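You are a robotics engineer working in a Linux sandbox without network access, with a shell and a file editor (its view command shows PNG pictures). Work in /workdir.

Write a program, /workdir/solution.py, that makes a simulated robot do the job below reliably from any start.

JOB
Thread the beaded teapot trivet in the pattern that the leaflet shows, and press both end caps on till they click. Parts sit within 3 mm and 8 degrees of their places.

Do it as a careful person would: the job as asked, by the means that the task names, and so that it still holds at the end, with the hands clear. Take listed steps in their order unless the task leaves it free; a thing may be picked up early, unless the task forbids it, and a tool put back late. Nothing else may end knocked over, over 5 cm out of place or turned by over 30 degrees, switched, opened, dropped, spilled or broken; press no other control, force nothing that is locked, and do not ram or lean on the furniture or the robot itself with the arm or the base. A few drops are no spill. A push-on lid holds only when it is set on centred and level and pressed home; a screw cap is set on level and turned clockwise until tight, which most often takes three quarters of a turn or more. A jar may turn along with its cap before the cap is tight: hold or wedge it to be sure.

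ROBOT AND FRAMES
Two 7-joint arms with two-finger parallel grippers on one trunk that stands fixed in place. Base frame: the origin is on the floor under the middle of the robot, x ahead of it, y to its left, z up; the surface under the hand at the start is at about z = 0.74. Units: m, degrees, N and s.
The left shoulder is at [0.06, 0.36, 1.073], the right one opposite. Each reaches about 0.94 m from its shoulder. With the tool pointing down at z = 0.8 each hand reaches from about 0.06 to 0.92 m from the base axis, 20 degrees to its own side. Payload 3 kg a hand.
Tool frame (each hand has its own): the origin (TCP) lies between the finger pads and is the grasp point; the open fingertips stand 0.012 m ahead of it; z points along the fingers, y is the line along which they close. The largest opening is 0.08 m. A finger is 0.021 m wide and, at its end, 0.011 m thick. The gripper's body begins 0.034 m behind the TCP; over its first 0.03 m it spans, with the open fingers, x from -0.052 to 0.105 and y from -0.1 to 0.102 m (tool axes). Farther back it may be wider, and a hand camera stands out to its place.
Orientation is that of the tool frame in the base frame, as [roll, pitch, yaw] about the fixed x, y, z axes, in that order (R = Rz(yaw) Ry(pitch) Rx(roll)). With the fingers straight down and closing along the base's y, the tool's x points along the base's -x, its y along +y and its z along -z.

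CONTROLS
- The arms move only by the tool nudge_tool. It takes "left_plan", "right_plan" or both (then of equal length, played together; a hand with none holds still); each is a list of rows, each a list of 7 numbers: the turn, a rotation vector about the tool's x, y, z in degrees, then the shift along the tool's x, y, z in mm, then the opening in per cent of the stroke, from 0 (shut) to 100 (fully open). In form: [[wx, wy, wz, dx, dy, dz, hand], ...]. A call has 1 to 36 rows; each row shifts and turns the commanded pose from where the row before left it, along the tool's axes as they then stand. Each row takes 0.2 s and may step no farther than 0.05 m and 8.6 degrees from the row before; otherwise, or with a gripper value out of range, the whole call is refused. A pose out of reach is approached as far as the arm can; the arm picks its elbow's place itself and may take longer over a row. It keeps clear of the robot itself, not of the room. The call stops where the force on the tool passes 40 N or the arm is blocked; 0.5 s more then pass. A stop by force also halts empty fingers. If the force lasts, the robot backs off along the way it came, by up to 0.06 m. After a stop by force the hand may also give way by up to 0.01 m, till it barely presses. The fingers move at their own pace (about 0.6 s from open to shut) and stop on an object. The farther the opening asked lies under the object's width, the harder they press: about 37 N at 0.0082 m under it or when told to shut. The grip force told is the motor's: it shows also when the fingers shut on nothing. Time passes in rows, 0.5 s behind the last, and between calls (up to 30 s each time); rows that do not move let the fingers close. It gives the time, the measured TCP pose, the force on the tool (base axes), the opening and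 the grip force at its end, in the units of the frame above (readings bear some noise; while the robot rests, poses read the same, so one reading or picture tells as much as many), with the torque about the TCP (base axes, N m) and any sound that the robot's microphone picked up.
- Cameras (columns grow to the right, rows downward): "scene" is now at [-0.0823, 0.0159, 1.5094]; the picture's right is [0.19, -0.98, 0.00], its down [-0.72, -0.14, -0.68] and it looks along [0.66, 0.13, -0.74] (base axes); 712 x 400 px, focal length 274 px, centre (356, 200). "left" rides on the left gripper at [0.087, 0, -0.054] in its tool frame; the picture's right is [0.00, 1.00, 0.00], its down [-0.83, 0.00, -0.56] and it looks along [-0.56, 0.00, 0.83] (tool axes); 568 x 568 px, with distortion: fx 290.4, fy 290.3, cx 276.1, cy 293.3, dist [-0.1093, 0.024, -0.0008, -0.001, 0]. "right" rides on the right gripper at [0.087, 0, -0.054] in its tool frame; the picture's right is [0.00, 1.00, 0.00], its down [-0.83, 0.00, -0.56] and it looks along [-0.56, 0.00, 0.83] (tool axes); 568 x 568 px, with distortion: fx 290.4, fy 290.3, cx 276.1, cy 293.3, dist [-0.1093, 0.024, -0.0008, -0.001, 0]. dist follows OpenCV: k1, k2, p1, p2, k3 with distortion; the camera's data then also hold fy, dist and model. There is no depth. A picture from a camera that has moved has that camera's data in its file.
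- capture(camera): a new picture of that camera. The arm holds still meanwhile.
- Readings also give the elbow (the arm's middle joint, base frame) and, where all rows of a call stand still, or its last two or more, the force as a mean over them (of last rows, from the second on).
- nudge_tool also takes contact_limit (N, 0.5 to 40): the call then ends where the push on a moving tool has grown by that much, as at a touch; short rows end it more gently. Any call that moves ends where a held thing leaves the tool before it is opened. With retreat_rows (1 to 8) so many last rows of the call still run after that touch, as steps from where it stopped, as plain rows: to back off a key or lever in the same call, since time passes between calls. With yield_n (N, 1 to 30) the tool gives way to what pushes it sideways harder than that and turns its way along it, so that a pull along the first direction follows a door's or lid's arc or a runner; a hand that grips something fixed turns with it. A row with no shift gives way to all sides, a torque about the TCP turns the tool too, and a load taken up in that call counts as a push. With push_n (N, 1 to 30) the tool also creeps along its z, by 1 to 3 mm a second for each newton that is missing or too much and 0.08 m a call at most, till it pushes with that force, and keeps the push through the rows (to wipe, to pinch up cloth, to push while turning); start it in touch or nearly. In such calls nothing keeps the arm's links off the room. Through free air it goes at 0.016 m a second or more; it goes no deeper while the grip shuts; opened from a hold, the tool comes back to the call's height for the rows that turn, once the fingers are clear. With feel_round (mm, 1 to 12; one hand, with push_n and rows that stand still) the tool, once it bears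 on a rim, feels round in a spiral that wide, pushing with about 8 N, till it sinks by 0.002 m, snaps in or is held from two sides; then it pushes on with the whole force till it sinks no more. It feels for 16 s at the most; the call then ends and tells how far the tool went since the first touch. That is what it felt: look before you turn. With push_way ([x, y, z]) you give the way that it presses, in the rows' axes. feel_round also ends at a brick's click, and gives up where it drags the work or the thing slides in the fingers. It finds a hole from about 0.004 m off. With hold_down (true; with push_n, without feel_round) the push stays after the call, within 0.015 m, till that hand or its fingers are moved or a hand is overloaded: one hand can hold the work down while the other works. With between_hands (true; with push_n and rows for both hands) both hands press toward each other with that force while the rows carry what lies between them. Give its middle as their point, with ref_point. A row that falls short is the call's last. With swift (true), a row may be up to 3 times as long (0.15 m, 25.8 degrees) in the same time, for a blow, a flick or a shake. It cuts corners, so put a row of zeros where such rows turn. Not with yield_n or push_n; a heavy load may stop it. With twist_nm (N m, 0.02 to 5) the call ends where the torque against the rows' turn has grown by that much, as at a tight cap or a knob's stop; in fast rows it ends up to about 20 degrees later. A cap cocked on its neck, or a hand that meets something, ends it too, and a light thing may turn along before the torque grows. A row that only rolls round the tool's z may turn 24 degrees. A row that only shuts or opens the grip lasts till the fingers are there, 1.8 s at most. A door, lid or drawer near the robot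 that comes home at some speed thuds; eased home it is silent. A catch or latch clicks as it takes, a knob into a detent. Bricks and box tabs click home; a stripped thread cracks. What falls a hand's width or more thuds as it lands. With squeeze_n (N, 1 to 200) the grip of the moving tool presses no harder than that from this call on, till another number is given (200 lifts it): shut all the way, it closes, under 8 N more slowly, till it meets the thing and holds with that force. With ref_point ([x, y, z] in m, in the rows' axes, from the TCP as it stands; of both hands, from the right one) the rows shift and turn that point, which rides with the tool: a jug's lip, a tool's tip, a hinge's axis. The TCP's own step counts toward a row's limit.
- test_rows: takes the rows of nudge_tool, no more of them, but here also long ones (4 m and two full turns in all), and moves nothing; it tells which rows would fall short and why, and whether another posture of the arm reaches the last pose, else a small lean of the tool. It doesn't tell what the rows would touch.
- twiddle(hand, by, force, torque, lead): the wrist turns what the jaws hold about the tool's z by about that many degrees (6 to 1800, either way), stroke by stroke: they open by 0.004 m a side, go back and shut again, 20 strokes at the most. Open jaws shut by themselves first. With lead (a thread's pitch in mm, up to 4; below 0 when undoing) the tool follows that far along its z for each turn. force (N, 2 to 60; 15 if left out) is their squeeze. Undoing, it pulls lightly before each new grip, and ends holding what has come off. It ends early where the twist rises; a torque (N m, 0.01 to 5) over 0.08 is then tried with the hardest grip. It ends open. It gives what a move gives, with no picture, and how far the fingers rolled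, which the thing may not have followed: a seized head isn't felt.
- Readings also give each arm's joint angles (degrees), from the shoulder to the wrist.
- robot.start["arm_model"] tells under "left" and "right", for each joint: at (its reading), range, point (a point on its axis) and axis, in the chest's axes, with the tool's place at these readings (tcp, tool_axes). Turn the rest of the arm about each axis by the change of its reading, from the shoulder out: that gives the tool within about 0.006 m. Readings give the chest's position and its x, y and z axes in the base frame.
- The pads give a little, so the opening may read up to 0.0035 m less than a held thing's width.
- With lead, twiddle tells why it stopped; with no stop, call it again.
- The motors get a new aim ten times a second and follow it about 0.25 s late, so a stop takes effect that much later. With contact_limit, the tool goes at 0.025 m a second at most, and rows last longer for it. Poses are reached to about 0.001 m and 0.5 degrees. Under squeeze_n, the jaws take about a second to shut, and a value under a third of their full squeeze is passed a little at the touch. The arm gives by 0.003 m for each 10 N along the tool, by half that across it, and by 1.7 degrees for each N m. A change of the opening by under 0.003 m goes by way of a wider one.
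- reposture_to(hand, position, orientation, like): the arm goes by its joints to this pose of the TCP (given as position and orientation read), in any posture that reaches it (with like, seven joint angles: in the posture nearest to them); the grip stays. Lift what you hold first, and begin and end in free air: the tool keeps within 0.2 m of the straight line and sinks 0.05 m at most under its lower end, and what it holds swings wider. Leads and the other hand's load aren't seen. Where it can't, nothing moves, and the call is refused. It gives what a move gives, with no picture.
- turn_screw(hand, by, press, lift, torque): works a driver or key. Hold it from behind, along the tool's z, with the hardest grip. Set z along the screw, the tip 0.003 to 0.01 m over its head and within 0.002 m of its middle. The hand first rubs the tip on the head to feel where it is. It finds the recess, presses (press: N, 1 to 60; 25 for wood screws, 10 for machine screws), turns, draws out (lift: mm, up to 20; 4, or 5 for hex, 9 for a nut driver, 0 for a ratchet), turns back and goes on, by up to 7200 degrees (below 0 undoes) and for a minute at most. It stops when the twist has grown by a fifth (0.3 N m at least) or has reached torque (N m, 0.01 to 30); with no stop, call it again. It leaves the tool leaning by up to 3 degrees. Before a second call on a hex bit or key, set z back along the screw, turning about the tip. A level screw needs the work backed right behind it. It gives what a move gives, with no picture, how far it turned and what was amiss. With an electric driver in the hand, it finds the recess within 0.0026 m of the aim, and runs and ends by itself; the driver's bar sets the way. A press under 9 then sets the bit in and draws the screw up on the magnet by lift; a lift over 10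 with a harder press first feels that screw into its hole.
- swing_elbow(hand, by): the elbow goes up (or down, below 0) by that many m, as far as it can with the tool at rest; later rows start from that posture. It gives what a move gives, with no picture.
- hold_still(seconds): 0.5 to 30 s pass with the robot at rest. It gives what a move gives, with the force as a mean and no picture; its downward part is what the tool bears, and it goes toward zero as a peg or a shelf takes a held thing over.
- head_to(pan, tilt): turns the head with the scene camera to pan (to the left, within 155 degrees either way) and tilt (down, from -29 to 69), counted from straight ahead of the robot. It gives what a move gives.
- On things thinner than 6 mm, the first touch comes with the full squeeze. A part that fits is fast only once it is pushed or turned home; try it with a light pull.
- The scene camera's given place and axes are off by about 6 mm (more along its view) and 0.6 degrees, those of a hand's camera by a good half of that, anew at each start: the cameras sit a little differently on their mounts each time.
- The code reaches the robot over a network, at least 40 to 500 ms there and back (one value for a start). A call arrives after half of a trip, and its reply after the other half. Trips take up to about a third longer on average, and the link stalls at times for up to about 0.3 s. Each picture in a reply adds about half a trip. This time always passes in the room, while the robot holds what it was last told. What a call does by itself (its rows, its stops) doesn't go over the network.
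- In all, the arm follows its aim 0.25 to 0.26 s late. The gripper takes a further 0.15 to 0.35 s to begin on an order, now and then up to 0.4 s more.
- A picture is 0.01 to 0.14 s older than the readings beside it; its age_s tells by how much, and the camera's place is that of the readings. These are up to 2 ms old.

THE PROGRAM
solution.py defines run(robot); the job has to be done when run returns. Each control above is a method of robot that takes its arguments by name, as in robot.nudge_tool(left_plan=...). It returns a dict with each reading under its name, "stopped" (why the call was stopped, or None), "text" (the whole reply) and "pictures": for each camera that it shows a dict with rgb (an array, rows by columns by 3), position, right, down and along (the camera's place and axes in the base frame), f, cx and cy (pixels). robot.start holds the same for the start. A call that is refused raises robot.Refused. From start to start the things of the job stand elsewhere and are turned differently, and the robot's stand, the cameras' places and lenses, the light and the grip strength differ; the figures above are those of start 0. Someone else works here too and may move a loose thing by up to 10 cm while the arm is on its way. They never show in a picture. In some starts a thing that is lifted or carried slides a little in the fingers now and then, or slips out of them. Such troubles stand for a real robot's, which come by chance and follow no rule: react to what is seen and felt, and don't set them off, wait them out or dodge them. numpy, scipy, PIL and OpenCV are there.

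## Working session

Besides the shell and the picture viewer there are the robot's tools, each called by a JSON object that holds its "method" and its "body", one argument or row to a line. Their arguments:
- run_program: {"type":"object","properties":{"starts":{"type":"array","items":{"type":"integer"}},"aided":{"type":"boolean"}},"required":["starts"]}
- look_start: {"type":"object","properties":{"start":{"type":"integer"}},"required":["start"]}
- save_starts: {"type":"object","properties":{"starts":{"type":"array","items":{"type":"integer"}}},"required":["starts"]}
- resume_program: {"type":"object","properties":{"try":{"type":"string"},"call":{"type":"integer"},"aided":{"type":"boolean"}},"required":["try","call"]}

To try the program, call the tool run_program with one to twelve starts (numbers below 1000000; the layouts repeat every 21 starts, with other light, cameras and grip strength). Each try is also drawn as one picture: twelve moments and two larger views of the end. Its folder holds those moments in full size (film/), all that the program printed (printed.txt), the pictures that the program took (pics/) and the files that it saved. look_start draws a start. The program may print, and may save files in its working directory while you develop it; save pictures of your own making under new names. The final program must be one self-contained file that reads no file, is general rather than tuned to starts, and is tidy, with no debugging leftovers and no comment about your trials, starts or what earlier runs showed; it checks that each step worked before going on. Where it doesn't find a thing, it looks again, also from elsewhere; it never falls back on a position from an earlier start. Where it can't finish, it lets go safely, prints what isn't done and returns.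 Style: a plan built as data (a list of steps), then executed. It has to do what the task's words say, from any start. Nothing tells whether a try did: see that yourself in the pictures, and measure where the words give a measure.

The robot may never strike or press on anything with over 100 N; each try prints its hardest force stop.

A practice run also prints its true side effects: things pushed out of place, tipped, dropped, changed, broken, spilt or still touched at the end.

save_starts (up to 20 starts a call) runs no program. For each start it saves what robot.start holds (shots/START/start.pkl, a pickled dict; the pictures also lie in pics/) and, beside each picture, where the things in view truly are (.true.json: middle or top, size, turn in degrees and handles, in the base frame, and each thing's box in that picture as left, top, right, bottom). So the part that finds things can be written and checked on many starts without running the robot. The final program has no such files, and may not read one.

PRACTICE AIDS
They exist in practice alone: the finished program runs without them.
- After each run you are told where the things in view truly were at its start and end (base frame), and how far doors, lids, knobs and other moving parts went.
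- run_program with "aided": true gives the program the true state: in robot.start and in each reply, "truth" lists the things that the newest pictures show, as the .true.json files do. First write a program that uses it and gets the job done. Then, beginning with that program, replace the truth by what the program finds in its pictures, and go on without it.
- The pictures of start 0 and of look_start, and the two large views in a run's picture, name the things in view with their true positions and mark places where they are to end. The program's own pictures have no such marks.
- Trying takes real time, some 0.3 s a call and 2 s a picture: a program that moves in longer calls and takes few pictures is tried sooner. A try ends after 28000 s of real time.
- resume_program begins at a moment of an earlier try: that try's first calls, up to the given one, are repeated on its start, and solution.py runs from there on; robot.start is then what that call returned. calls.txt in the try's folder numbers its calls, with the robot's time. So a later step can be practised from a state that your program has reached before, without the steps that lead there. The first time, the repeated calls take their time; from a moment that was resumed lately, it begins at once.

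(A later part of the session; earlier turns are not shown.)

```bash
cd /workdir; ls; ls runs | tail -30; wc -l src/*.py; cat dev/build.sh; for s in 1 2 8 10; do echo "=== $s"; cat runs/023_start$s/notes.txt | cut -c1-220 | head -90; done
```

```text
__pycache__
dev
pics
runs
shots
solution.py
src
start0
017_start2
018_start9
019_start9
020_start9
021_start15
021_start19
021_start2
021_start4
021_start5
021_start7
021_start8
021_start9
022_start11
022_start12
022_start15
022_start16
022_start19
022_start2
022_start5
022_start7
022_start9
023_start1
023_start10
023_start12
023_start14
023_start16
023_start17
023_start18
023_start2
023_start8
  167 src/a_head.py
  103 src/b_view.py
  215 src/c_round.py
  143 src/d_frame.py
  214 src/e_arm.py
  261 src/f_world.py
  341 src/g_grip.py
  508 src/h_job.py
 1952 total
#!/bin/bash
# dev build: all pieces + logger (+ optional extra files)
cd /workdir
python3 - "$@" <<'PY'
import glob,sys
parts=[open(f).read().strip('\n') for f in sorted(glob.glob('src/*.py'))+sys.argv[1:]+['dev/logger.py']]
open('solution.py','w').write('\n\n\n'.join(parts)+'\n')
PY
python3 -m py_compile solution.py && wc -l solution.py
=== 1
[8] elbow right [-0.7, 44.6, 31.4, 76.6, -23.7, 65.3, -131.8] [2.3, 43.4, 26.8, 76.8, -20.0, 64.4, -133.5] [-0.6618 -0.4393 -0.3   ]
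[14] mount right [-3.7809  2.2742  1.1048 -1.9023 -1.9913 -2.1288] 46
[27] mount left [-2.1021  1.8808 -0.5041  2.2359  2.1542  4.9742] 38
[33] frame [0.7046 0.1562 0.1839] 177 0.7401129943502824 0.00011336797382079078
[33] WORLD [0.735 0.157] [0.7046 0.1562 0.1839]
[33]     thin pale bar [0.9087 0.1682 0.7567] 3.0 [ 0.119  -0.9929  0.0018]
[33]     thick dark bar [0.8246 0.2132 0.7597] 3.0 [-0.4103 -0.9119 -0.0022]
[33]     red bead [ 0.6823 -0.2032  0.7632] 4.8 
[33]     red bead [ 0.7753 -0.1059  0.7632] 7.2 
[33]     red bead [ 0.7812 -0.0188  0.7633] 7.2 
[33]     cream bead [0.6891 0.007  0.7635] 7.2 
[33]     cream bead [ 0.5574 -0.0912  0.7633] 5.87 
[33]     black bead [ 0.7021 -0.0519  0.7629] 7.2 
[33]     black bead [0.6467 0.0812 0.7629] 5.83 
[33]     green bead [ 0.5622 -0.2014  0.7629] 6.0 
[33]     end cap [ 0.6479 -0.015   0.7602] 6.96 
[33]     end cap [0.7505 0.1782 0.7601] 7.09 
[33]     black bead [0.6146 0.1902 0.7626] 5.8 
[33]     green bead [0.5986 0.3082 0.7627] 4.87 
[33]     red bead [0.6564 0.4762 0.7632] 4.8 
[33]     cream bead [0.7525 0.4252 0.7633] 5.87 
[33]     cream bead [0.8874 0.3553 0.7636] 6.6 
[33]     black bead [0.7205 0.5092 0.7629] 4.6 
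[33]     green bead [0.7303 0.3583 0.763 ] 4.93 
[33]     green bead [0.6046 0.5151 0.7628] 3.67 
[35] centred left [23.9, 54.6, 6.5, 57.4, -5.2, 58.5, -7.0] [27.1, 54.2, 0.9, 57.8, 0.2, 58.2, -9.3] [-0.6463 -0.5999  0.1   ]
[37] axis red bead [-0.1545  0.0772  0.985 ] 0.97 1
[37] pick red bead [ 0.781  -0.0189  0.763 ] left [  0.7804  -0.0185   0.7666 -36.5528  -9.846    0.8113] 0.038400000000000004 0.0 0.06 err [-0.0607  0.5529 -1.465 ]
[40] gap 0.0245
[40] spot [ 0.6441 -0.088   0.7704  0.     -8.      0.    ] 0.66
[40] path 12 0 [800 800 800 800 810 810 810 810 800 800 800 800]
[43] down [ 0.239  -0.5472 -3.8103] stopped in row 12 (left hand): the force on the tool changed by as much as was asked; the commanded pose now lies on the row's line, as far along as the tool got [-0.3, -0.2, 0.0]
[49] centred left [-8.9, 55.2, 16.5, 59.1, -19.1, 53.6, -164.6] [-0.4, 54.4, 1.8, 58.9, -4.4, 52.4, -170.5] [-0.5145 -0.0113 -0.2   ]
[51] axis cream bead [0.0172 0.0084 0.9998] 1.0 1
[51] pick cream bead [0.8875 0.355  0.7636] left [   0.8871    0.355     0.7674 -173.2028   14.7341   -0.0579] 0.038400000000000004 0.0 0.06 err [-0.6119  1.2075 -0.5984]
[54] gap 0.0237
[54] spot [   0.8236    0.377     0.7693 -180.       15.        0.    ] 0.15
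[54] path 6 0 [800 800 800 800 800 800]
[57] down [-1.1716 -1.0812 -2.6129] stopped in row 10 (left hand): the force on the tool changed by as much as was asked; the commanded pose now lies on the row's line, as far along as the tool got [0.8, 0.5, 0.9]
[64] axis black bead [-0.1361  0.0321  0.9902] 1.1 1
[64] pick black bead [0.6467 0.0813 0.7628] left [ 0.6467  0.0813  0.7658 10.      0.      0.    ] 0.038400000000000004 0.0 0.09 err [-0.6362  1.419  -1.0976]
[67] gap 0.024
[67] spot [0.6305 0.077  0.77   0.     0.     0.    ] 0.28
[67] path 3 0 [860 838 816]
[70] down [ 0.2377 -0.0109 -3.4395] stopped in row 12 (left hand): the force on the tool changed by as much as was asked; the commanded pose now lies on the row's line, as far along as the tool got [-0.5, 0.2, 0.1]
[76] centred left [8.6, 50.2, 8.0, 60.4, -1.0, 84.4, -162.6] [12.3, 50.6, 2.0, 59.3, 3.0, 85.2, -164.2] [ 0.2593 -0.1369  0.2   ]
[78] axis end cap [0. 0. 1.] 0.0 1
[89] elbow left [65.0, 45.5, -50.1, 92.0, 21.9, 55.5, 73.0] [33.5, 33.6, -10.1, 92.3, -11.7, 53.9, 92.1] [-0.3483  0.3113  0.5   ]
[91] axis end cap [0. 0. 1.] 0.0 3
[91] inspected end cap [0.7504 0.1779 0.7602] [0. 0. 1.] 0.0 6.06067844055843
[94] elbow left [-8.7, 55.8, 40.1, 61.1, -27.7, 86.4, -153.6] [1.8, 50.7, 20.4, 61.9, -12.0, 83.5, -160.0] [-0.0409 -0.305  -0.4   ]
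[95] centred left [1.8, 50.7, 20.4, 61.9, -12.0, 83.5, -160.0] [13.2, 49.2, 1.3, 61.6, 1.8, 83.1, -166.5] [ 0.6591 -0.705   0.5   ]
[97] pick end cap [0.7505 0.1779 0.7603] left [   0.753     0.1778    0.768  -180.0095  -14.2286   -0.5747] 0.0337 0.0 0.09 err [-0.5464  0.9516 -0.838 ]
[100] gap 0.0194
[100] spot [   0.7829    0.272     0.771  -180.      -15.        0.    ] 0.2
[100] path 8 0 [840 818 800 800 800 800 800 800]
[103] down [ 0.4753  1.1567 -2.8573] stopped in row 11 (left hand): the force on the tool changed by as much as was asked; the commanded pose now lies on the row's line, as far along as the tool got [-0.1, 0.3, 0.3]
[106] drag thin pale bar [0.9086 0.1682 0.7566] [ 0.1197 -0.9928 -0.0001] left [  0.903    0.2264   0.7758 -40.     -28.       0.    ] 1.6272738620172749 [-0.0187  0.0072  0.    ]
[113] touched [0.4127 1.1591 0.9856] stopped in row 18 (left hand): the force on the tool changed by as much as was asked; the commanded pose now lies on the row's line, as far along as the tool got
[114] push 3 None [3.2, -0.7, 3.0] [0.8857, 0.2334, 0.7775] None
[130] elbow left [42.4, 67.6, -48.9, 56.0, 21.8, 52.3, 53.3] [30.1, 59.4, -23.0, 56.4, -8.2, 50.9, 64.9] [-0.5148  0.4076 -0.6   ]
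[132] drag thin pale bar [0.9045 0.1709 0.7566] [ 0.1415 -0.9899 -0.0001] left [  0.8974   0.2287   0.7757 -50.     -28.       0.    ] 1.7753569832161122 [-0.0366 -0.0162  0.    ]
[135] centred left [-8.5, 59.7, 25.9, 58.0, -2.0, 45.4, -47.6] [4.1, 57.4, 3.7, 56.4, 21.9, 47.8, -57.0] [ 0.5062 -0.4141  0.1   ]
[138] touched [-0.2153  0.9664  1.1417] stopped in row 18 (left hand): the force on the tool changed by as much as was asked; the commanded pose now lies on the row's line, as far along as the tool got
[139] push 3 None [-0.4, -0.1, 0.8] [0.8607, 0.2132, 0.7686] None
[155] elbow left [45.3, 63.1, -45.6, 62.2, 16.7, 50.5, 56.7] [34.1, 56.1, -24.6, 62.6, -7.8, 49.6, 67.0] [0.5727 0.3738 0.2   ]
[157] drag thin pale bar [0.8991 0.1688 0.7564] [ 0.152  -0.9884  0.001 ] left [  0.8931   0.2255   0.775  -40.     -20.       0.    ] 3.10651511269496 [-0.0414 -0.0434  0.    ]
[160] centred left [-0.3, 59.2, 14.4, 53.0, -1.0, 51.8, -33.9] [6.9, 58.1, 0.9, 53.5, 12.6, 52.1, -38.9] [-0.53    0.1124  0.2   ]
[163] touched [ 0.7382 -0.099   1.1358] stopped in row 17 (left hand): the force on the tool changed by as much as was asked; the commanded pose now lies on the row's line, as far along as the tool got
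[164] push 3 None [-0.2, 1.1, -0.1] [0.856, 0.1895, 0.7735] None
[180] elbow left [46.3, 62.4, -43.5, 61.6, 13.2, 51.4, 59.9] [28.8, 54.5, -11.9, 61.3, -21.3, 52.4, 74.2] [1.3398 0.4418 0.4   ]
[182] drag thin pale bar [0.8913 0.1594 0.7565] [ 0.1557 -0.9878 -0.0022] left [  0.8817   0.2195   0.776  110.      40.       0.    ] 2.489465990295563 [-0.0414 -0.0434  0.    ]
[187] centred left [0.5, 57.7, 5.9, 56.5, 39.3, 55.8, 92.8] [3.9, 57.3, -0.5, 56.8, 45.4, 56.9, 91.2] [0.2488 0.1126 0.2   ]
[190] touched [-0.138   0.1352  0.532 ] stopped in row 17 (left hand): the force on the tool changed by as much as was asked; the commanded pose now lies on the row's line, as far along as the tool got
[191] push 3 None [0.6, 1.0, 1.8] [0.8404, 0.1751, 0.7678] None
[207] elbow left [45.2, 52.8, -34.7, 76.8, 9.4, 34.4, 40.7] [35.1, 48.6, -20.5, 76.8, -9.6, 34.5, 51.1] [ 0.3292 -0.9038 -0.7   ]
[209] drag thin pale bar [0.8867 0.1502 0.7566] [ 0.1634 -0.9865 -0.0027] left [  0.8808   0.2062   0.7751 -40.     -16.       0.    ] 2.4348696625152053 [-0.0414 -0.0434  0.    ]
[212] centred left [3.3, 58.7, 11.6, 52.1, -2.1, 55.8, -31.0] [8.7, 58.3, 1.0, 51.9, 8.7, 56.6, -34.9] [ 0.0315  0.8093 -0.5   ]
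[215] touched [0.2224 0.5044 0.1299] stopped in row 17 (left hand): the force on the tool changed by as much as was asked; the commanded pose now lies on the row's line, as far along as the tool got
[216] push 3 None [0.0, -0.8, 0.4] [0.844, 0.1706, 0.7764] None
[232] elbow left [48.6, 54.2, -38.8, 76.7, 14.6, 35.6, 39.0] [26.2, 46.7, -7.4, 76.3, -24.2, 37.0, 59.2] [ 0.3327 -0.4982 -0.3   ]
[239] centred left [0.1, 58.1, 7.7, 54.3, 32.6, 62.9, 89.5] [2.6, 57.9, 2.8, 54.1, 36.6, 64.0, 88.4] [-0.1036  0.5434  0.    ]
[241] pick thin pale bar [0.8753 0.1376 0.7567] left [ 0.8631  0.2078  0.7689 99.8843 36.      0.    ] 0.027 2.81 0.06 err [-0.0363  1.0069 -1.2966]
[244] gap 0.0191
[244] spot [ 0.645   0.3434  0.7732 90.     36.      0.    ] 0.97
[244] path 19 0 [812 834 856 878 900 920 920 920 910 924 946 968 990 990 990 990 968 946 924]
[247] down [-0.4326 -1.7066 -3.0441] stopped in row 13 (left hand): the force on the tool changed by as much as was asked; the commanded pose now lies on the row's line, as far along as the tool got [0.9, -0.6, -0.4]
[250] WORLD [0.735 0.157] [0.7046 0.1562 0.1839]
[250]     thick dark bar [0.8201 0.2144 0.7596] 3.0 [-0.4639 -0.8859 -0.003 ]
[250]     red bead [ 0.6822 -0.2033  0.7628] 6.0 
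=== 2
[8] elbow right [-1.7, 36.9, 31.4, 89.4, -21.4, 59.7, -129.5] [5.4, 34.7, 22.1, 89.6, -14.5, 58.5, -133.4] [-0.2618 -0.5393  0.1   ]
[14] mount right [ 0.5435  4.8645  3.6803 -1.4787 -4.199   5.1152] 41
[27] mount left [ 0.291  -3.5596  2.4986 -2.2199  0.3369  1.8977] 43
[33] frame [ 0.6548  0.1559 -0.0578] 184 0.8043478260869565 0.00019053598530531003
[33] WORLD [0.685 0.155] [ 0.6548  0.1559 -0.0578]
[33]     thin pale bar [0.75   0.1557 0.7565] 3.0 [ 0.0012 -1.     -0.0001]
[33]     thick dark bar [0.844  0.1558 0.7597] 3.0 [-0.0626 -0.998   0.0013]
[33]     red bead [ 0.6102 -0.0897  0.7633] 5.9 
[33]     red bead [ 0.7954 -0.0696  0.7633] 7.2 
[33]     red bead [ 0.5772 -0.1718  0.7633] 4.7 
[33]     cream bead [0.7563 0.0254 0.7633] 7.2 
[33]     cream bead [0.527  0.0922 0.7633] 4.6 
[33]     black bead [ 0.6894 -0.1736  0.7632] 4.8 
[33]     black bead [ 0.5582 -0.0858  0.763 ] 6.0 
[33]     green bead [ 0.7214 -0.1246  0.7628] 6.4 
[33]     end cap [ 0.7684 -0.1235  0.7602] 7.2 
[33]     green bead [0.7015 0.2237 0.7631] 6.13 
[33]     cream bead [0.5278 0.3366 0.7633] 5.47 
[33]     cream bead [0.7347 0.2797 0.7635] 6.87 
[33]     black bead [0.6498 0.2717 0.7629] 6.53 
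[33]     red bead [0.7276 0.4226 0.7631] 6.0 
[33]     black bead [0.6616 0.4856 0.7628] 4.8 
[33]     green bead [0.6678 0.3155 0.7628] 4.13 
[33]     green bead [0.7886 0.4237 0.763 ] 6.67 
[33]     end cap [0.8234 0.3197 0.7603] 7.2 
[36] axis black bead [-0.0668  0.1095  0.9917] 1.2 1
[36] pick black bead [0.6496 0.2717 0.7626] left [  0.6496   0.2717   0.7656 -90.       0.       0.    ] 0.038400000000000004 0.0 0.09 err [-0.0963  0.2112 -1.7715]
[39] gap 0.0239
[39] spot [  0.5946   0.2857   0.7693 -60.       0.       0.    ] 0.19
[39] path 6 0 [860 838 816 800 800 800]
[42] down [ 0.386   1.0819 -3.782 ] stopped in row 13 (left hand): the force on the tool changed by as much as was asked; the commanded pose now lies on the row's line, as far along as the tool got [0.1, -0.3, -0.3]
[48] centred left [-6.4, 37.5, 22.5, 85.4, -9.9, 73.9, -160.0] [10.4, 35.7, 0.7, 84.9, 3.1, 73.8, -167.8] [ 0.2807 -0.2224 -0.2   ]
[50] axis green bead [0.097  0.048  0.9941] 1.31 1
[50] pick green bead [0.7015 0.2238 0.763 ] left [   0.7034    0.2239    0.7692 -177.6778  -14.6311    0.0184] 0.038400000000000004 0.0 0.06 err [-0.0106  0.072  -0.3758]
[53] gap 0.024
[53] spot [   0.7615    0.33      0.7716 -180.      -15.        0.    ] 0.25
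[53] path 10 0 [840 818 810 810 810 810 810 800 800 800]
[56] down [ 0.4367  0.1944 -3.4437] stopped in row 12 (left hand): the force on the tool changed by as much as was asked; the commanded pose now lies on the row's line, as far along as the tool got [0.7, 0.2, 0.0]
[64] pick thin pale bar [0.7505 0.1557 0.7568] right [  0.7506   0.0784   0.7679  90.046  -28.       0.    ] 0.034 0.75 0.09 err [-1.5778  2.6713  1.4512]
[67] gap 0.0186
[67] spot [  0.715   -0.0913   0.7713  90.     -28.       0.    ] 0.77
[67] path 13 0 [850 828 806 818 840 860 880 900 910 888 866 844 822]
[70] down [ 1.1242 -0.4379 -3.5427] stopped in row 13 (right hand): the force on the tool changed by as much as was asked; the commanded pose now lies on the row's line, as far along as the tool got [0.5, 0.1, -0.2]
[75] drag thick dark bar [0.8441 0.1556 0.7597] [-0.067  -0.9977  0.0041] left [  0.8479   0.1511   0.7807 -50.     -12.       0.    ] 0.76 [-0.0746  0.0289  0.    ]
[77] centred left [8.2, 54.5, 9.4, 57.8, -0.4, 58.2, -37.2] [11.5, 54.6, 3.4, 57.2, 5.3, 58.4, -39.0] [-0.3184  0.4465  0.1   ]
[80] touched [-0.3466  1.7079  0.0527] stopped in row 17 (left hand): the force on the tool changed by as much as was asked; the commanded pose now lies on the row's line, as far along as the tool got
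[81] push 3 None [-0.2, -0.4, 0.9] [0.773, 0.1811, 0.7788] None
[96] WORLD [0.685 0.155] [ 0.6548  0.1559 -0.0578]
[96]     red bead [ 0.6102 -0.0897  0.7633] 5.9 
[96]     red bead [ 0.7952 -0.0692  0.7635] 6.62 
[96]     red bead [ 0.5772 -0.1718  0.7633] 4.7 
[96]     cream bead [0.7564 0.0258 0.7633] 6.93 
[96]     cream bead [0.5269 0.0923 0.7632] 5.73 
[96]     black bead [ 0.6894 -0.1736  0.7632] 4.8 
[96]     black bead [ 0.5582 -0.0858  0.763 ] 6.0 
[96]     green bead [ 0.7215 -0.1243  0.7637] 6.93 
[96]     end cap [ 0.7684 -0.123   0.7611] 6.7 
[96]     cream bead [0.5277 0.3365 0.7631] 7.02 
[96]     cream bead [0.7347 0.2798 0.763 ] 7.07 
[96]     red bead [0.7275 0.4227 0.7628] 6.09 
[96]     black bead [0.6615 0.4857 0.7623] 7.07 
[96]     green bead [0.6678 0.3157 0.7627] 5.9 
[96]     green bead [0.7886 0.4237 0.7629] 6.4 
[96]     end cap [0.8232 0.3198 0.7601] 6.92 
[96]     black bead [0.5954 0.2854 0.7623] 2.97 
[96]     green bead [0.7602 0.3303 0.7626] 4.86 
[96]     thin pale bar [ 0.7159 -0.0149  0.7571] 3.0 [ 0.0051 -1.      0.0005]
[96]     thick dark bar [0.7987 0.1775 0.7598] 3.0 [ 0.0099 -0.9999  0.0017]
=== 8
[13] mount right [-2.2103  0.2652 -4.5892  1.7494 -1.57    2.7918] 44
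[26] mount left [-5.3312  6.0281 -6.7931  1.1421  0.506  -1.2863] 39
[32] frame [0.7051 0.105  0.3201] 188 0.7553191489361702 0.00013119985627798306
[32] WORLD [0.735 0.105] [0.7051 0.105  0.3201]
[32]     thin pale bar [0.8001 0.1049 0.7567] 3.0 [-0.0018 -1.     -0.0001]
[32]     thick dark bar [0.8961 0.2427 0.7596] 3.0 [-0.225  -0.9744  0.0004]
< truncated lines 225-250 >
... -28.9, 55.7, -169.8] [ 0.0244 -0.3689 -1.1   ]
[64] axis end cap [0. 0. 1.] 0.0 3
[64] inspected end cap [ 0.8595 -0.077   0.7602] [0. 0. 1.] 0.0 5.133333333333335
[69] centred right [14.4, 54.5, 8.2, 62.6, -9.3, 40.9, 4.2] [18.0, 54.3, 2.3, 62.3, -2.6, 40.9, 1.1] [0.4438 0.0901 0.4   ]
[71] pick end cap [ 0.8595 -0.077   0.7602] right [  0.8569  -0.0779   0.768   19.4737 -22.6512  -0.0697] 0.0337 0.0 0.06 err [-0.1644 -0.3175  0.5591]
[74] gap 0.0199
[74] spot [  0.66    -0.0217   0.7715  90.     -22.       0.    ] 0.66
[74] path 15 0 [800 800 800 800 800 800 800 800 800 800 800 800 800 800 800]
[77] down [ 0.7917  0.1788 -3.7457] stopped in row 11 (right hand): the force on the tool changed by as much as was asked; the commanded pose now lies on the row's line, as far along as the tool got [0.1, 0.0, 0.2]
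[82] elbow right [-10.2, 36.5, 41.3, 102.4, -4.4, 39.7, -63.8] [7.5, 30.6, 21.1, 102.2, 14.7, 40.6, -75.7] [-0.8     0.5864  0.3   ]
[86] pick thin pale bar [0.8004 0.1056 0.757 ] left [  0.8005   0.1828   0.7697 -90.0648 -28.       0.    ] 0.034 0.69 0.09 err [-1.7046 -0.9238  0.9613]
[89] gap 0.019
[89] spot [  0.795    0.2682   0.773  -90.     -28.       0.    ] 0.18
[89] path 7 0 [860 838 816 800 800 800 800]
[90] TROUBLE the thin pale bar slipped out [  0.7928   0.2697   0.8034 -90.2    -28.      -0.1   ]
[91] search thin pale bar
[101] elbow left [47.8, 57.9, -55.6, 75.0, 32.4, 66.6, 75.8] [26.0, 44.1, -19.9, 76.7, -1.5, 61.2, 92.0] [ 0.0695  0.9763 -0.7   ]
[107] pick thin pale bar [0.797  0.1379 0.757 ] left [  0.7974   0.2109   0.7659 -90.3037   0.       0.    ] 0.034 0.0 0.09 err [-0.3766  0.1957 -2.0454]
[110] gap 0.0191
[110] spot [  0.795    0.263    0.7696 -90.       0.       0.    ] 0.11
[110] path 5 0 [860 838 816 800 800]
[113] down [ 1.0622 -0.1023 -3.8346] stopped in row 12 (left hand): the force on the tool changed by as much as was asked; the commanded pose now lies on the row's line, as far along as the tool got [-0.2, -0.6, 0.4]
[116] drag thick dark bar [0.8964 0.2429 0.7598] [-0.223  -0.9748 -0.0023] left [  0.899    0.2414   0.7817 -30.     -24.       0.    ] 0.66 [-0.0579  0.0552  0.    ]
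[119] centred left [-0.1, 55.9, 11.5, 60.4, 0.5, 42.3, -26.2] [5.3, 55.3, 2.6, 60.3, 10.7, 42.9, -30.2] [-0.3303  0.0947  0.    ]
[122] touched [-0.0593  1.5639  0.7019] stopped in row 17 (left hand): the force on the tool changed by as much as was asked; the commanded pose now lies on the row's line, as far along as the tool got
[123] push 3 None [1.8, -0.2, 3.9] [0.8404, 0.2983, 0.7671] None
[139] elbow left [45.0, 50.2, -46.1, 89.4, 16.6, 33.3, 44.1] [16.0, 39.4, -9.7, 88.3, -28.7, 35.9, 70.7] [-0.5199 -0.7343  0.    ]
[141] search end cap
[144] elbow left [-18.5, 64.3, 50.6, 50.4, -45.2, 95.7, -181.3] [-3.9, 55.0, 15.6, 53.0, -16.0, 88.1, -190.7] [-0.823  -0.8095 -0.1   ]
[153] elbow left [52.9, 46.0, -52.0, 102.6, 21.5, 27.9, 38.9] [20.3, 31.9, -15.8, 102.0, -28.8, 29.4, 71.1] [-1.0662 -0.3802  0.2   ]
[155] drag thick dark bar [0.8962 0.2479 0.7596] [ 0.2297  0.9733 -0.0027] left [  0.8988   0.2464   0.7816 -30.     -24.       0.    ] 0.66 [-0.0579  0.0552  0.    ]
[158] centred left [-8.5, 57.3, 24.7, 61.8, -13.9, 42.2, -19.8] [5.6, 54.9, 1.5, 61.1, 12.1, 42.4, -31.2] [-0.2422 -0.2834  0.3   ]
[161] touched [0.0416 0.9207 0.4036] stopped in row 18 (left hand): the force on the tool changed by as much as was asked; the commanded pose now lies on the row's line, as far along as the tool got
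[162] push 3 None [0.5, -1.5, 3.3] [0.8396, 0.3031, 0.7672] None
[178] elbow left [44.9, 50.6, -46.5, 89.0, 17.1, 33.8, 43.8] [16.3, 39.4, -10.5, 88.4, -27.7, 35.7, 69.6] [-0.2374 -1.0924  0.5   ]
[180] drag thick dark bar [0.892  0.257  0.7596] [ 0.2225  0.9749 -0.0016] left [  0.8958   0.2556   0.7814 -20.     -20.       0.    ] 0.6106557024397373 [-0.0434  0.0414  0.    ]
[183] centred left [-5.7, 57.3, 21.0, 58.8, -16.3, 47.3, -8.0] [5.4, 55.2, 1.8, 59.4, 4.6, 45.9, -16.3] [-0.0939 -0.048   0.2   ]
[186] touched [0.919  1.5014 0.8914] stopped in row 17 (left hand): the force on the tool changed by as much as was asked; the commanded pose now lies on the row's line, as far along as the tool got
[187] push 3 None [-1.2, -0.4, 2.4] [0.8522, 0.2992, 0.7669] None
[201] elbow left [37.1, 48.2, -37.2, 85.7, 4.5, 34.0, 50.9] [25.4, 43.5, -22.1, 85.4, -14.4, 34.6, 61.9] [ 1.2729 -0.0353 -1.3   ]
[203] drag thick dark bar [0.887  0.2644 0.7596] [ 0.2214  0.9752 -0.0013] left [  0.8905   0.2624   0.7814 -30.     -20.       0.    ] 0.5800000000000001 [-0.0434  0.0414  0.    ]
[206] centred left [-3.8, 56.0, 15.8, 59.7, -5.4, 47.5, -24.2] [4.7, 54.6, 1.3, 60.0, 10.1, 47.7, -30.3] [ 0.096  -0.3508 -0.2   ]
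[209] touched [-0.5128 -0.5281  0.693 ] stopped in row 17 (left hand): the force on the tool changed by as much as was asked; the commanded pose now lies on the row's line, as far along as the tool got
[210] push 3 None [0.6, -1.9, 1.6] [0.8462, 0.3034, 0.7668] None
[226] elbow left [43.2, 51.1, -45.6, 87.2, 16.7, 34.3, 43.6] [14.8, 40.3, -9.2, 86.6, -28.1, 36.2, 69.0] [ 0.7936 -0.2971  0.9   ]
[228] WORLD [0.735 0.105] [0.7051 0.105  0.3201]
[228]     red bead [ 0.7687 -0.167   0.7632] 7.13 
[228]     red bead [ 0.7207 -0.228   0.7631] 4.8 
[228]     red bead [ 0.7214 -0.068   0.7633] 6.87 
[228]     cream bead [ 0.6517 -0.1682  0.7631] 6.0 
[228]     cream bead [ 0.8207 -0.1536  0.7637] 7.13 
[228]     black bead [ 0.5957 -0.1173  0.7631] 7.07 
[228]     black bead [0.6099 0.0276 0.7631] 6.96 
[228]     green bead [ 0.6072 -0.0487  0.7632] 5.8 
[228]     cream bead [0.5734 0.2893 0.7633] 6.78 
[228]     green bead [0.639  0.2175 0.7628] 5.37 
[228]     cream bead [0.742  0.2556 0.763 ] 6.13 
[228]     black bead [0.7165 0.4214 0.7628] 6.6 
[228]     black bead [0.628  0.3073 0.763 ] 5.95 
=== 10
[8] elbow right [-7.5, 24.1, 30.5, 108.3, -15.3, 51.6, -134.6] [10.0, 21.5, 11.3, 108.6, -5.2, 50.4, -141.0] [-0.2618 -0.6393 -0.7   ]
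[14] mount right [ 0.7725 -2.9734 -2.3141 -2.0275 -4.9519  8.837 ] 42
[27] mount left [ 0.3953 -5.4575  3.5245  2.458  -1.4456 -2.2602] 49
[33] frame [0.6059 0.1054 0.0962] 200 0.81 0.0001361980614511606
[33] WORLD [0.635 0.105] [0.6059 0.1054 0.0962]
[33]     thin pale bar [0.4903 0.125  0.756 ] 3.0 [-0.1232 -0.9924 -0.0027]
[33]     thick dark bar [0.6706 0.3373 0.7596] 3.0 [-0.9884  0.1517 -0.0003]
[33]     red bead [0.6735 0.0399 0.763 ] 7.16 
[33]     red bead [ 0.5433 -0.2193  0.7632] 4.8 
[33]     cream bead [ 0.7965 -0.0041  0.7632] 6.93 
[33]     black bead [ 0.5704 -0.2734  0.7629] 3.07 
[33]     black bead [ 0.4832 -0.0012  0.7626] 6.0 
[33]     green bead [ 0.6854 -0.0202  0.7628] 6.6 
[33]     end cap [ 0.6944 -0.0642  0.7602] 7.07 
[33]     red bead [ 0.4614 -0.1053  0.7632] 4.21 
[33]     red bead [0.7795 0.2213 0.7631] 7.2 
[33]     cream bead [0.7656 0.1793 0.7631] 7.2 
[33]     black bead [0.7345 0.2194 0.7627] 7.2 
[33]     cream bead [0.5617 0.1461 0.7627] 3.27 
[33]     cream bead [0.7116 0.2843 0.7631] 7.07 
[33]     black bead [0.4736 0.4324 0.7627] 4.47 
[33]     green bead [0.832 0.295 0.752] 3.13 
[33]     green bead [0.533  0.4811 0.7628] 4.4 
[33]     green bead [0.4656 0.3554 0.7629] 3.6 
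[33] search end cap
[47] centred left [18.9, 53.1, 11.9, 62.2, -11.0, 51.5, 3.5] [24.9, 52.2, 2.1, 62.8, -1.2, 50.8, -0.7] [-0.4353  0.0643 -0.1   ]
[49] axis cream bead [-0.102   0.073   0.9921] 0.53 1
[49] pick cream bead [ 0.7968 -0.0037  0.7631] left [  0.795   -0.0028   0.768  -27.4851 -14.075   -0.2541] 0.038400000000000004 0.0 0.06 err [ 1.4185 -0.5871 -0.6983]
[52] gap 0.0243
[52] spot [  0.7233  -0.109    0.7709 -30.     -15.       0.    ] 0.26
[52] path 10 0 [800 800 800 800 800 800 800 800 800 800]
[55] down [-0.0839 -0.0112 -3.9841] stopped in row 13 (left hand): the force on the tool changed by as much as was asked; the commanded pose now lies on the row's line, as far along as the tool got [0.0, -0.3, 0.6]
[62] centred right [42.0, 31.7, 6.9, 97.3, -25.1, 43.7, 64.4] [48.0, 31.5, -0.2, 97.3, -20.2, 42.6, 61.5] [ 0.3766 -0.3172  0.3   ]
[64] axis cream bead [-0.0982 -0.0139  0.9951] 0.59 1
[64] pick cream bead [0.5618 0.146  0.7629] right [  0.5544   0.1463   0.7695   0.4233 -17.0644  -1.8572] 0.038400000000000004 0.0 0.06 err [ 0.0119 -0.5582  0.9188]
[67] gap 0.0243
[67] spot [  0.539    0.235    0.7719  -0.     -15.       0.    ] 0.2
[67] path 7 0 [800 800 800 800 800 800 800]
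[70] down [ 0.6887  0.259  -3.4039] stopped in row 10 (right hand): the force on the tool changed by as much as was asked; the commanded pose now lies on the row's line, as far along as the tool got [0.9, -0.2, 0.5]
[87] elbow left [53.8, 58.8, -58.8, 88.9, 36.7, 37.5, 33.3] [26.3, 40.2, -21.9, 90.6, -16.7, 32.9, 63.9] [ 0.3065  0.8157 -1.    ]
[89] axis green bead [-0.9581  0.0222  0.2857] 0.57 3
[89] inspected green bead [0.8319 0.2951 0.752 ] [-0.9581  0.0222  0.2857] 73.39967256323825 4.969966058159991
[93] pick green bead [0.8319 0.2952 0.7521] left [ 0.8277  0.2945  0.7596 -0.2033 -1.8517  4.8592] 0.038400000000000004 0.66 0.06 err [ 1.8763 -0.9323 -1.696 ]
[96] gap 0.0244
[96] spot [ 0.6668  0.4     0.7758  0.     44.      0.    ] 0.38
[96] path 14 0 [800 800 800 800 800 800 810 810 800 800 800 800 800 800]
[99] down [ 0.3224  1.2702 -2.9136] stopped in row 10 (left hand): the force on the tool changed by as much as was asked; the commanded pose now lies on the row's line, as far along as the tool got [0.7, -0.4, 0.1]
[116] axis green bead [0.5193 0.0542 0.8529] 0.44 3
[116] inspected green bead [0.665  0.4    0.7642] [0.5193 0.0542 0.8529] 31.473006776331825 1.0
[120] elbow left [-11.6, 60.8, 47.3, 64.1, -46.5, 56.8, -166.0] [1.1, 52.7, 23.2, 65.9, -21.6, 50.1, -175.2] [-1.6034 -0.8539  0.3   ]
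[131] elbow left [43.9, 58.7, -37.3, 64.7, 5.1, 49.1, 62.9] [34.4, 54.3, -20.9, 64.5, -13.1, 49.6, 70.9] [-1.8708 -1.4036 -0.2   ]
[133] axis end cap [-0.0587 -0.9764 -0.2077] 14.59 3
[133] inspected end cap [0.8576 0.1316 0.7504] [-0.0587 -0.9764 -0.2077] 101.98564789593807 3.53503012524791
[137] pick end cap [0.8575 0.1315 0.7504] left [  0.8597   0.131    0.7629  -4.5727 -17.4762   1.65  ] 0.0337 1.64 0.06 err [-0.2498 -1.4777 -0.7685]
[140] gap 0.0177
[140] spot [  0.7331   0.1327   0.774    0.      15.     -14.    ] 0.26
[140] path 10 0 [800 800 800 800 800 800 800 800 800 800]
[143] down [-0.0177  0.9296 -1.4783] stopped in row 9 (left hand): the force on the tool changed by as much as was asked; the commanded pose now lies on the row's line, as far along as the tool got [0.3, 1.1, 0.3]
[149] elbow left [0.6, 57.6, 36.0, 55.0, -28.3, 89.8, -169.8] [13.7, 52.9, 9.9, 55.7, -7.7, 86.9, -177.9] [-0.8695 -0.5442  0.5   ]
[158] elbow left [57.6, 41.4, -44.0, 95.2, 19.6, 46.6, 50.5] [34.5, 33.1, -15.7, 95.8, -6.5, 44.9, 65.8] [-0.4222  0.2462  0.5   ]
[160] axis end cap [ 0.0464 -0.991   0.1257] 62.0 3
[160] inspected end cap [0.725  0.1308 0.7622] [ 0.0464 -0.991   0.1257] 82.78074344082947 4.063137579817418
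[165] pick end cap [0.7249 0.1308 0.7622] right [  0.7248   0.1261   0.768   89.6086 -28.0084  -0.2335] 0.0337 0.0 0.06 err [-1.4723  2.7648  2.6363]
[168] gap 0.02
[168] spot [  0.7259   0.0811   0.7705 -90.      44.      -7.    ] 0.94
[168] path 72 36 [800 800 800 800 800 800 800 800 800 800 800 800 800 800 800 800 800 800 800 800 800 800 800 800 800 800 800 800 800 800 800 800 800 800 814 836 858 880 870 870 870 860 860 870 860 838 828 850 860
 838 830 840 830 808 800 800 800 800 800 800 800 800 800 800 800 800 800 800 800 800 800 800]
[170] path 46 23 [870 870 870 870 870 870 870 870 870 870 870 870 870 870 870 870 870 870 870 870 870 870 870 870 870 870 870 870 870 870 870 870 870 870 870 870 870 870 870 870 870 870 870 870 870 870]
[171] path 44 22 [940 940 940 940 940 940 940 940 940 940 940 940 940 940 940 940 940 940 940 940 940 940 940 940 940 940 940 940 940 940 940 940 940 940 940 940 940 940 940 940 940 940 940 940]
[172] TROUBLE the end cap could not be carried there [ 0.7187  0.0857  0.9233 16.      1.7    -3.    ]
[172] spot [  0.7259   0.0811   0.7705 -90.      44.      -7.    ] 0.73
[172] path 44 22 [860 860 860 860 860 860 860 860 860 860 860 860 860 860 860 860 860 860 860 860 860 860 860 850 840 830 808 800 800 800 800 800 800 800 800 800 800 800 800 800 800 800 800 800]
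[173] path 42 21 [870 870 870 870 870 870 870 870 870 870 870 870 870 870 870 870 870 870 870 870 870 870 870 870 870 870 870 870 870 870 870 870 870 870 870 870 870 870 870 870 870 870]
[174] path 42 21 [940 940 940 940 940 940 940 940 940 940 940 940 940 940 940 940 940 940 940 940 940 940 940 940 940 940 940 940 940 940 940 940 940 940 940 940 940 940 940 940 940 940]
[175] TROUBLE the end cap could not be carried there [ 0.719   0.0796  0.9228 13.6     2.5    -3.    ]
[175] spot [  0.7259   0.0811   0.7705 -90.      44.      -7.    ] 0.72
[175] path 42 21 [860 860 860 860 860 860 860 860 860 860 860 860 860 860 860 860 860 860 850 850 850 850 850 830 808 800 800 800 800 800 800 800 800 800 800 800 800 800 800 800 800 800]
[176] path 42 21 [870 870 870 870 870 870 870 870 870 870 870 870 870 870 870 870 870 870 870 870 870 870 870 870 870 870 870 870 870 870 870 870 870 870 870 870 870 870 870 870 870 870]
[177] path 42 21 [940 940 940 940 940 940 940 940 940 940 940 940 940 940 940 940 940 940 940 940 940 940 940 940 940 940 940 940 940 940 940 940 940 940 940 940 940 940 940 940 940 940]
[178] TROUBLE the end cap could not be carried there [ 0.7197  0.079   0.923  13.      2.5    -2.9   ]
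[178] spot [  0.7259   0.0811   0.7705 -90.      44.      -7.    ] 0.72
[178] path 42 21 [860 860 860 860 860 860 860 860 860 860 860 860 860 860 860 860 850 850 850 850 850 850 850 830 808 800 800 800 800 800 800 800 800 800 800 800 800 800 800 800 800 800]
[179] path 42 21 [870 870 870 870 870 870 870 870 870 870 870 870 870 870 870 870 870 870 870 870 870 870 870 870 870 870 870 870 870 870 870 870 870 870 870 870 870 870 870 870 870 870]
[180] path 42 21 [940 940 940 940 940 940 940 940 940 940 940 940 940 940 940 940 940 940 940 940 940 940 940 940 940 940 940 940 940 940 940 940 940 940 940 940 940 940 940 940 940 940]
[181] TROUBLE the end cap could not be carried there [ 0.7223  0.0778  0.914  13.      2.2    -2.8   ]
[181] spot [  0.7259   0.0811   0.7705 -90.      44.      -7.    ] 0.72
[181] path 42 21 [860 860 860 860 860 860 860 860 860 850 850 850 850 850 850 850 850 850 850 850 850 850 840 830 808 800 800 800 800 800 800 800 800 800 800 800 800 800 800 800 800 800]
[182] path 42 21 [870 870 870 870 870 870 870 870 870 870 870 870 870 870 870 870 870 870 870 870 870 870 870 870 870 870 870 870 870 870 870 870 870 870 870 870 870 870 870 870 870 870]
[183] path 42 21 [940 940 940 940 940 940 940 940 940 940 940 940 940 940 940 940 940 940 940 940 940 940 940 940 940 940 940 940 940 940 940 940 940 940 940 940 940 940 940 940 940 940]
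[184] TROUBLE the end cap could not be carried there [ 0.7214  0.0779  0.9224 12.6     2.3    -2.6   ]
```

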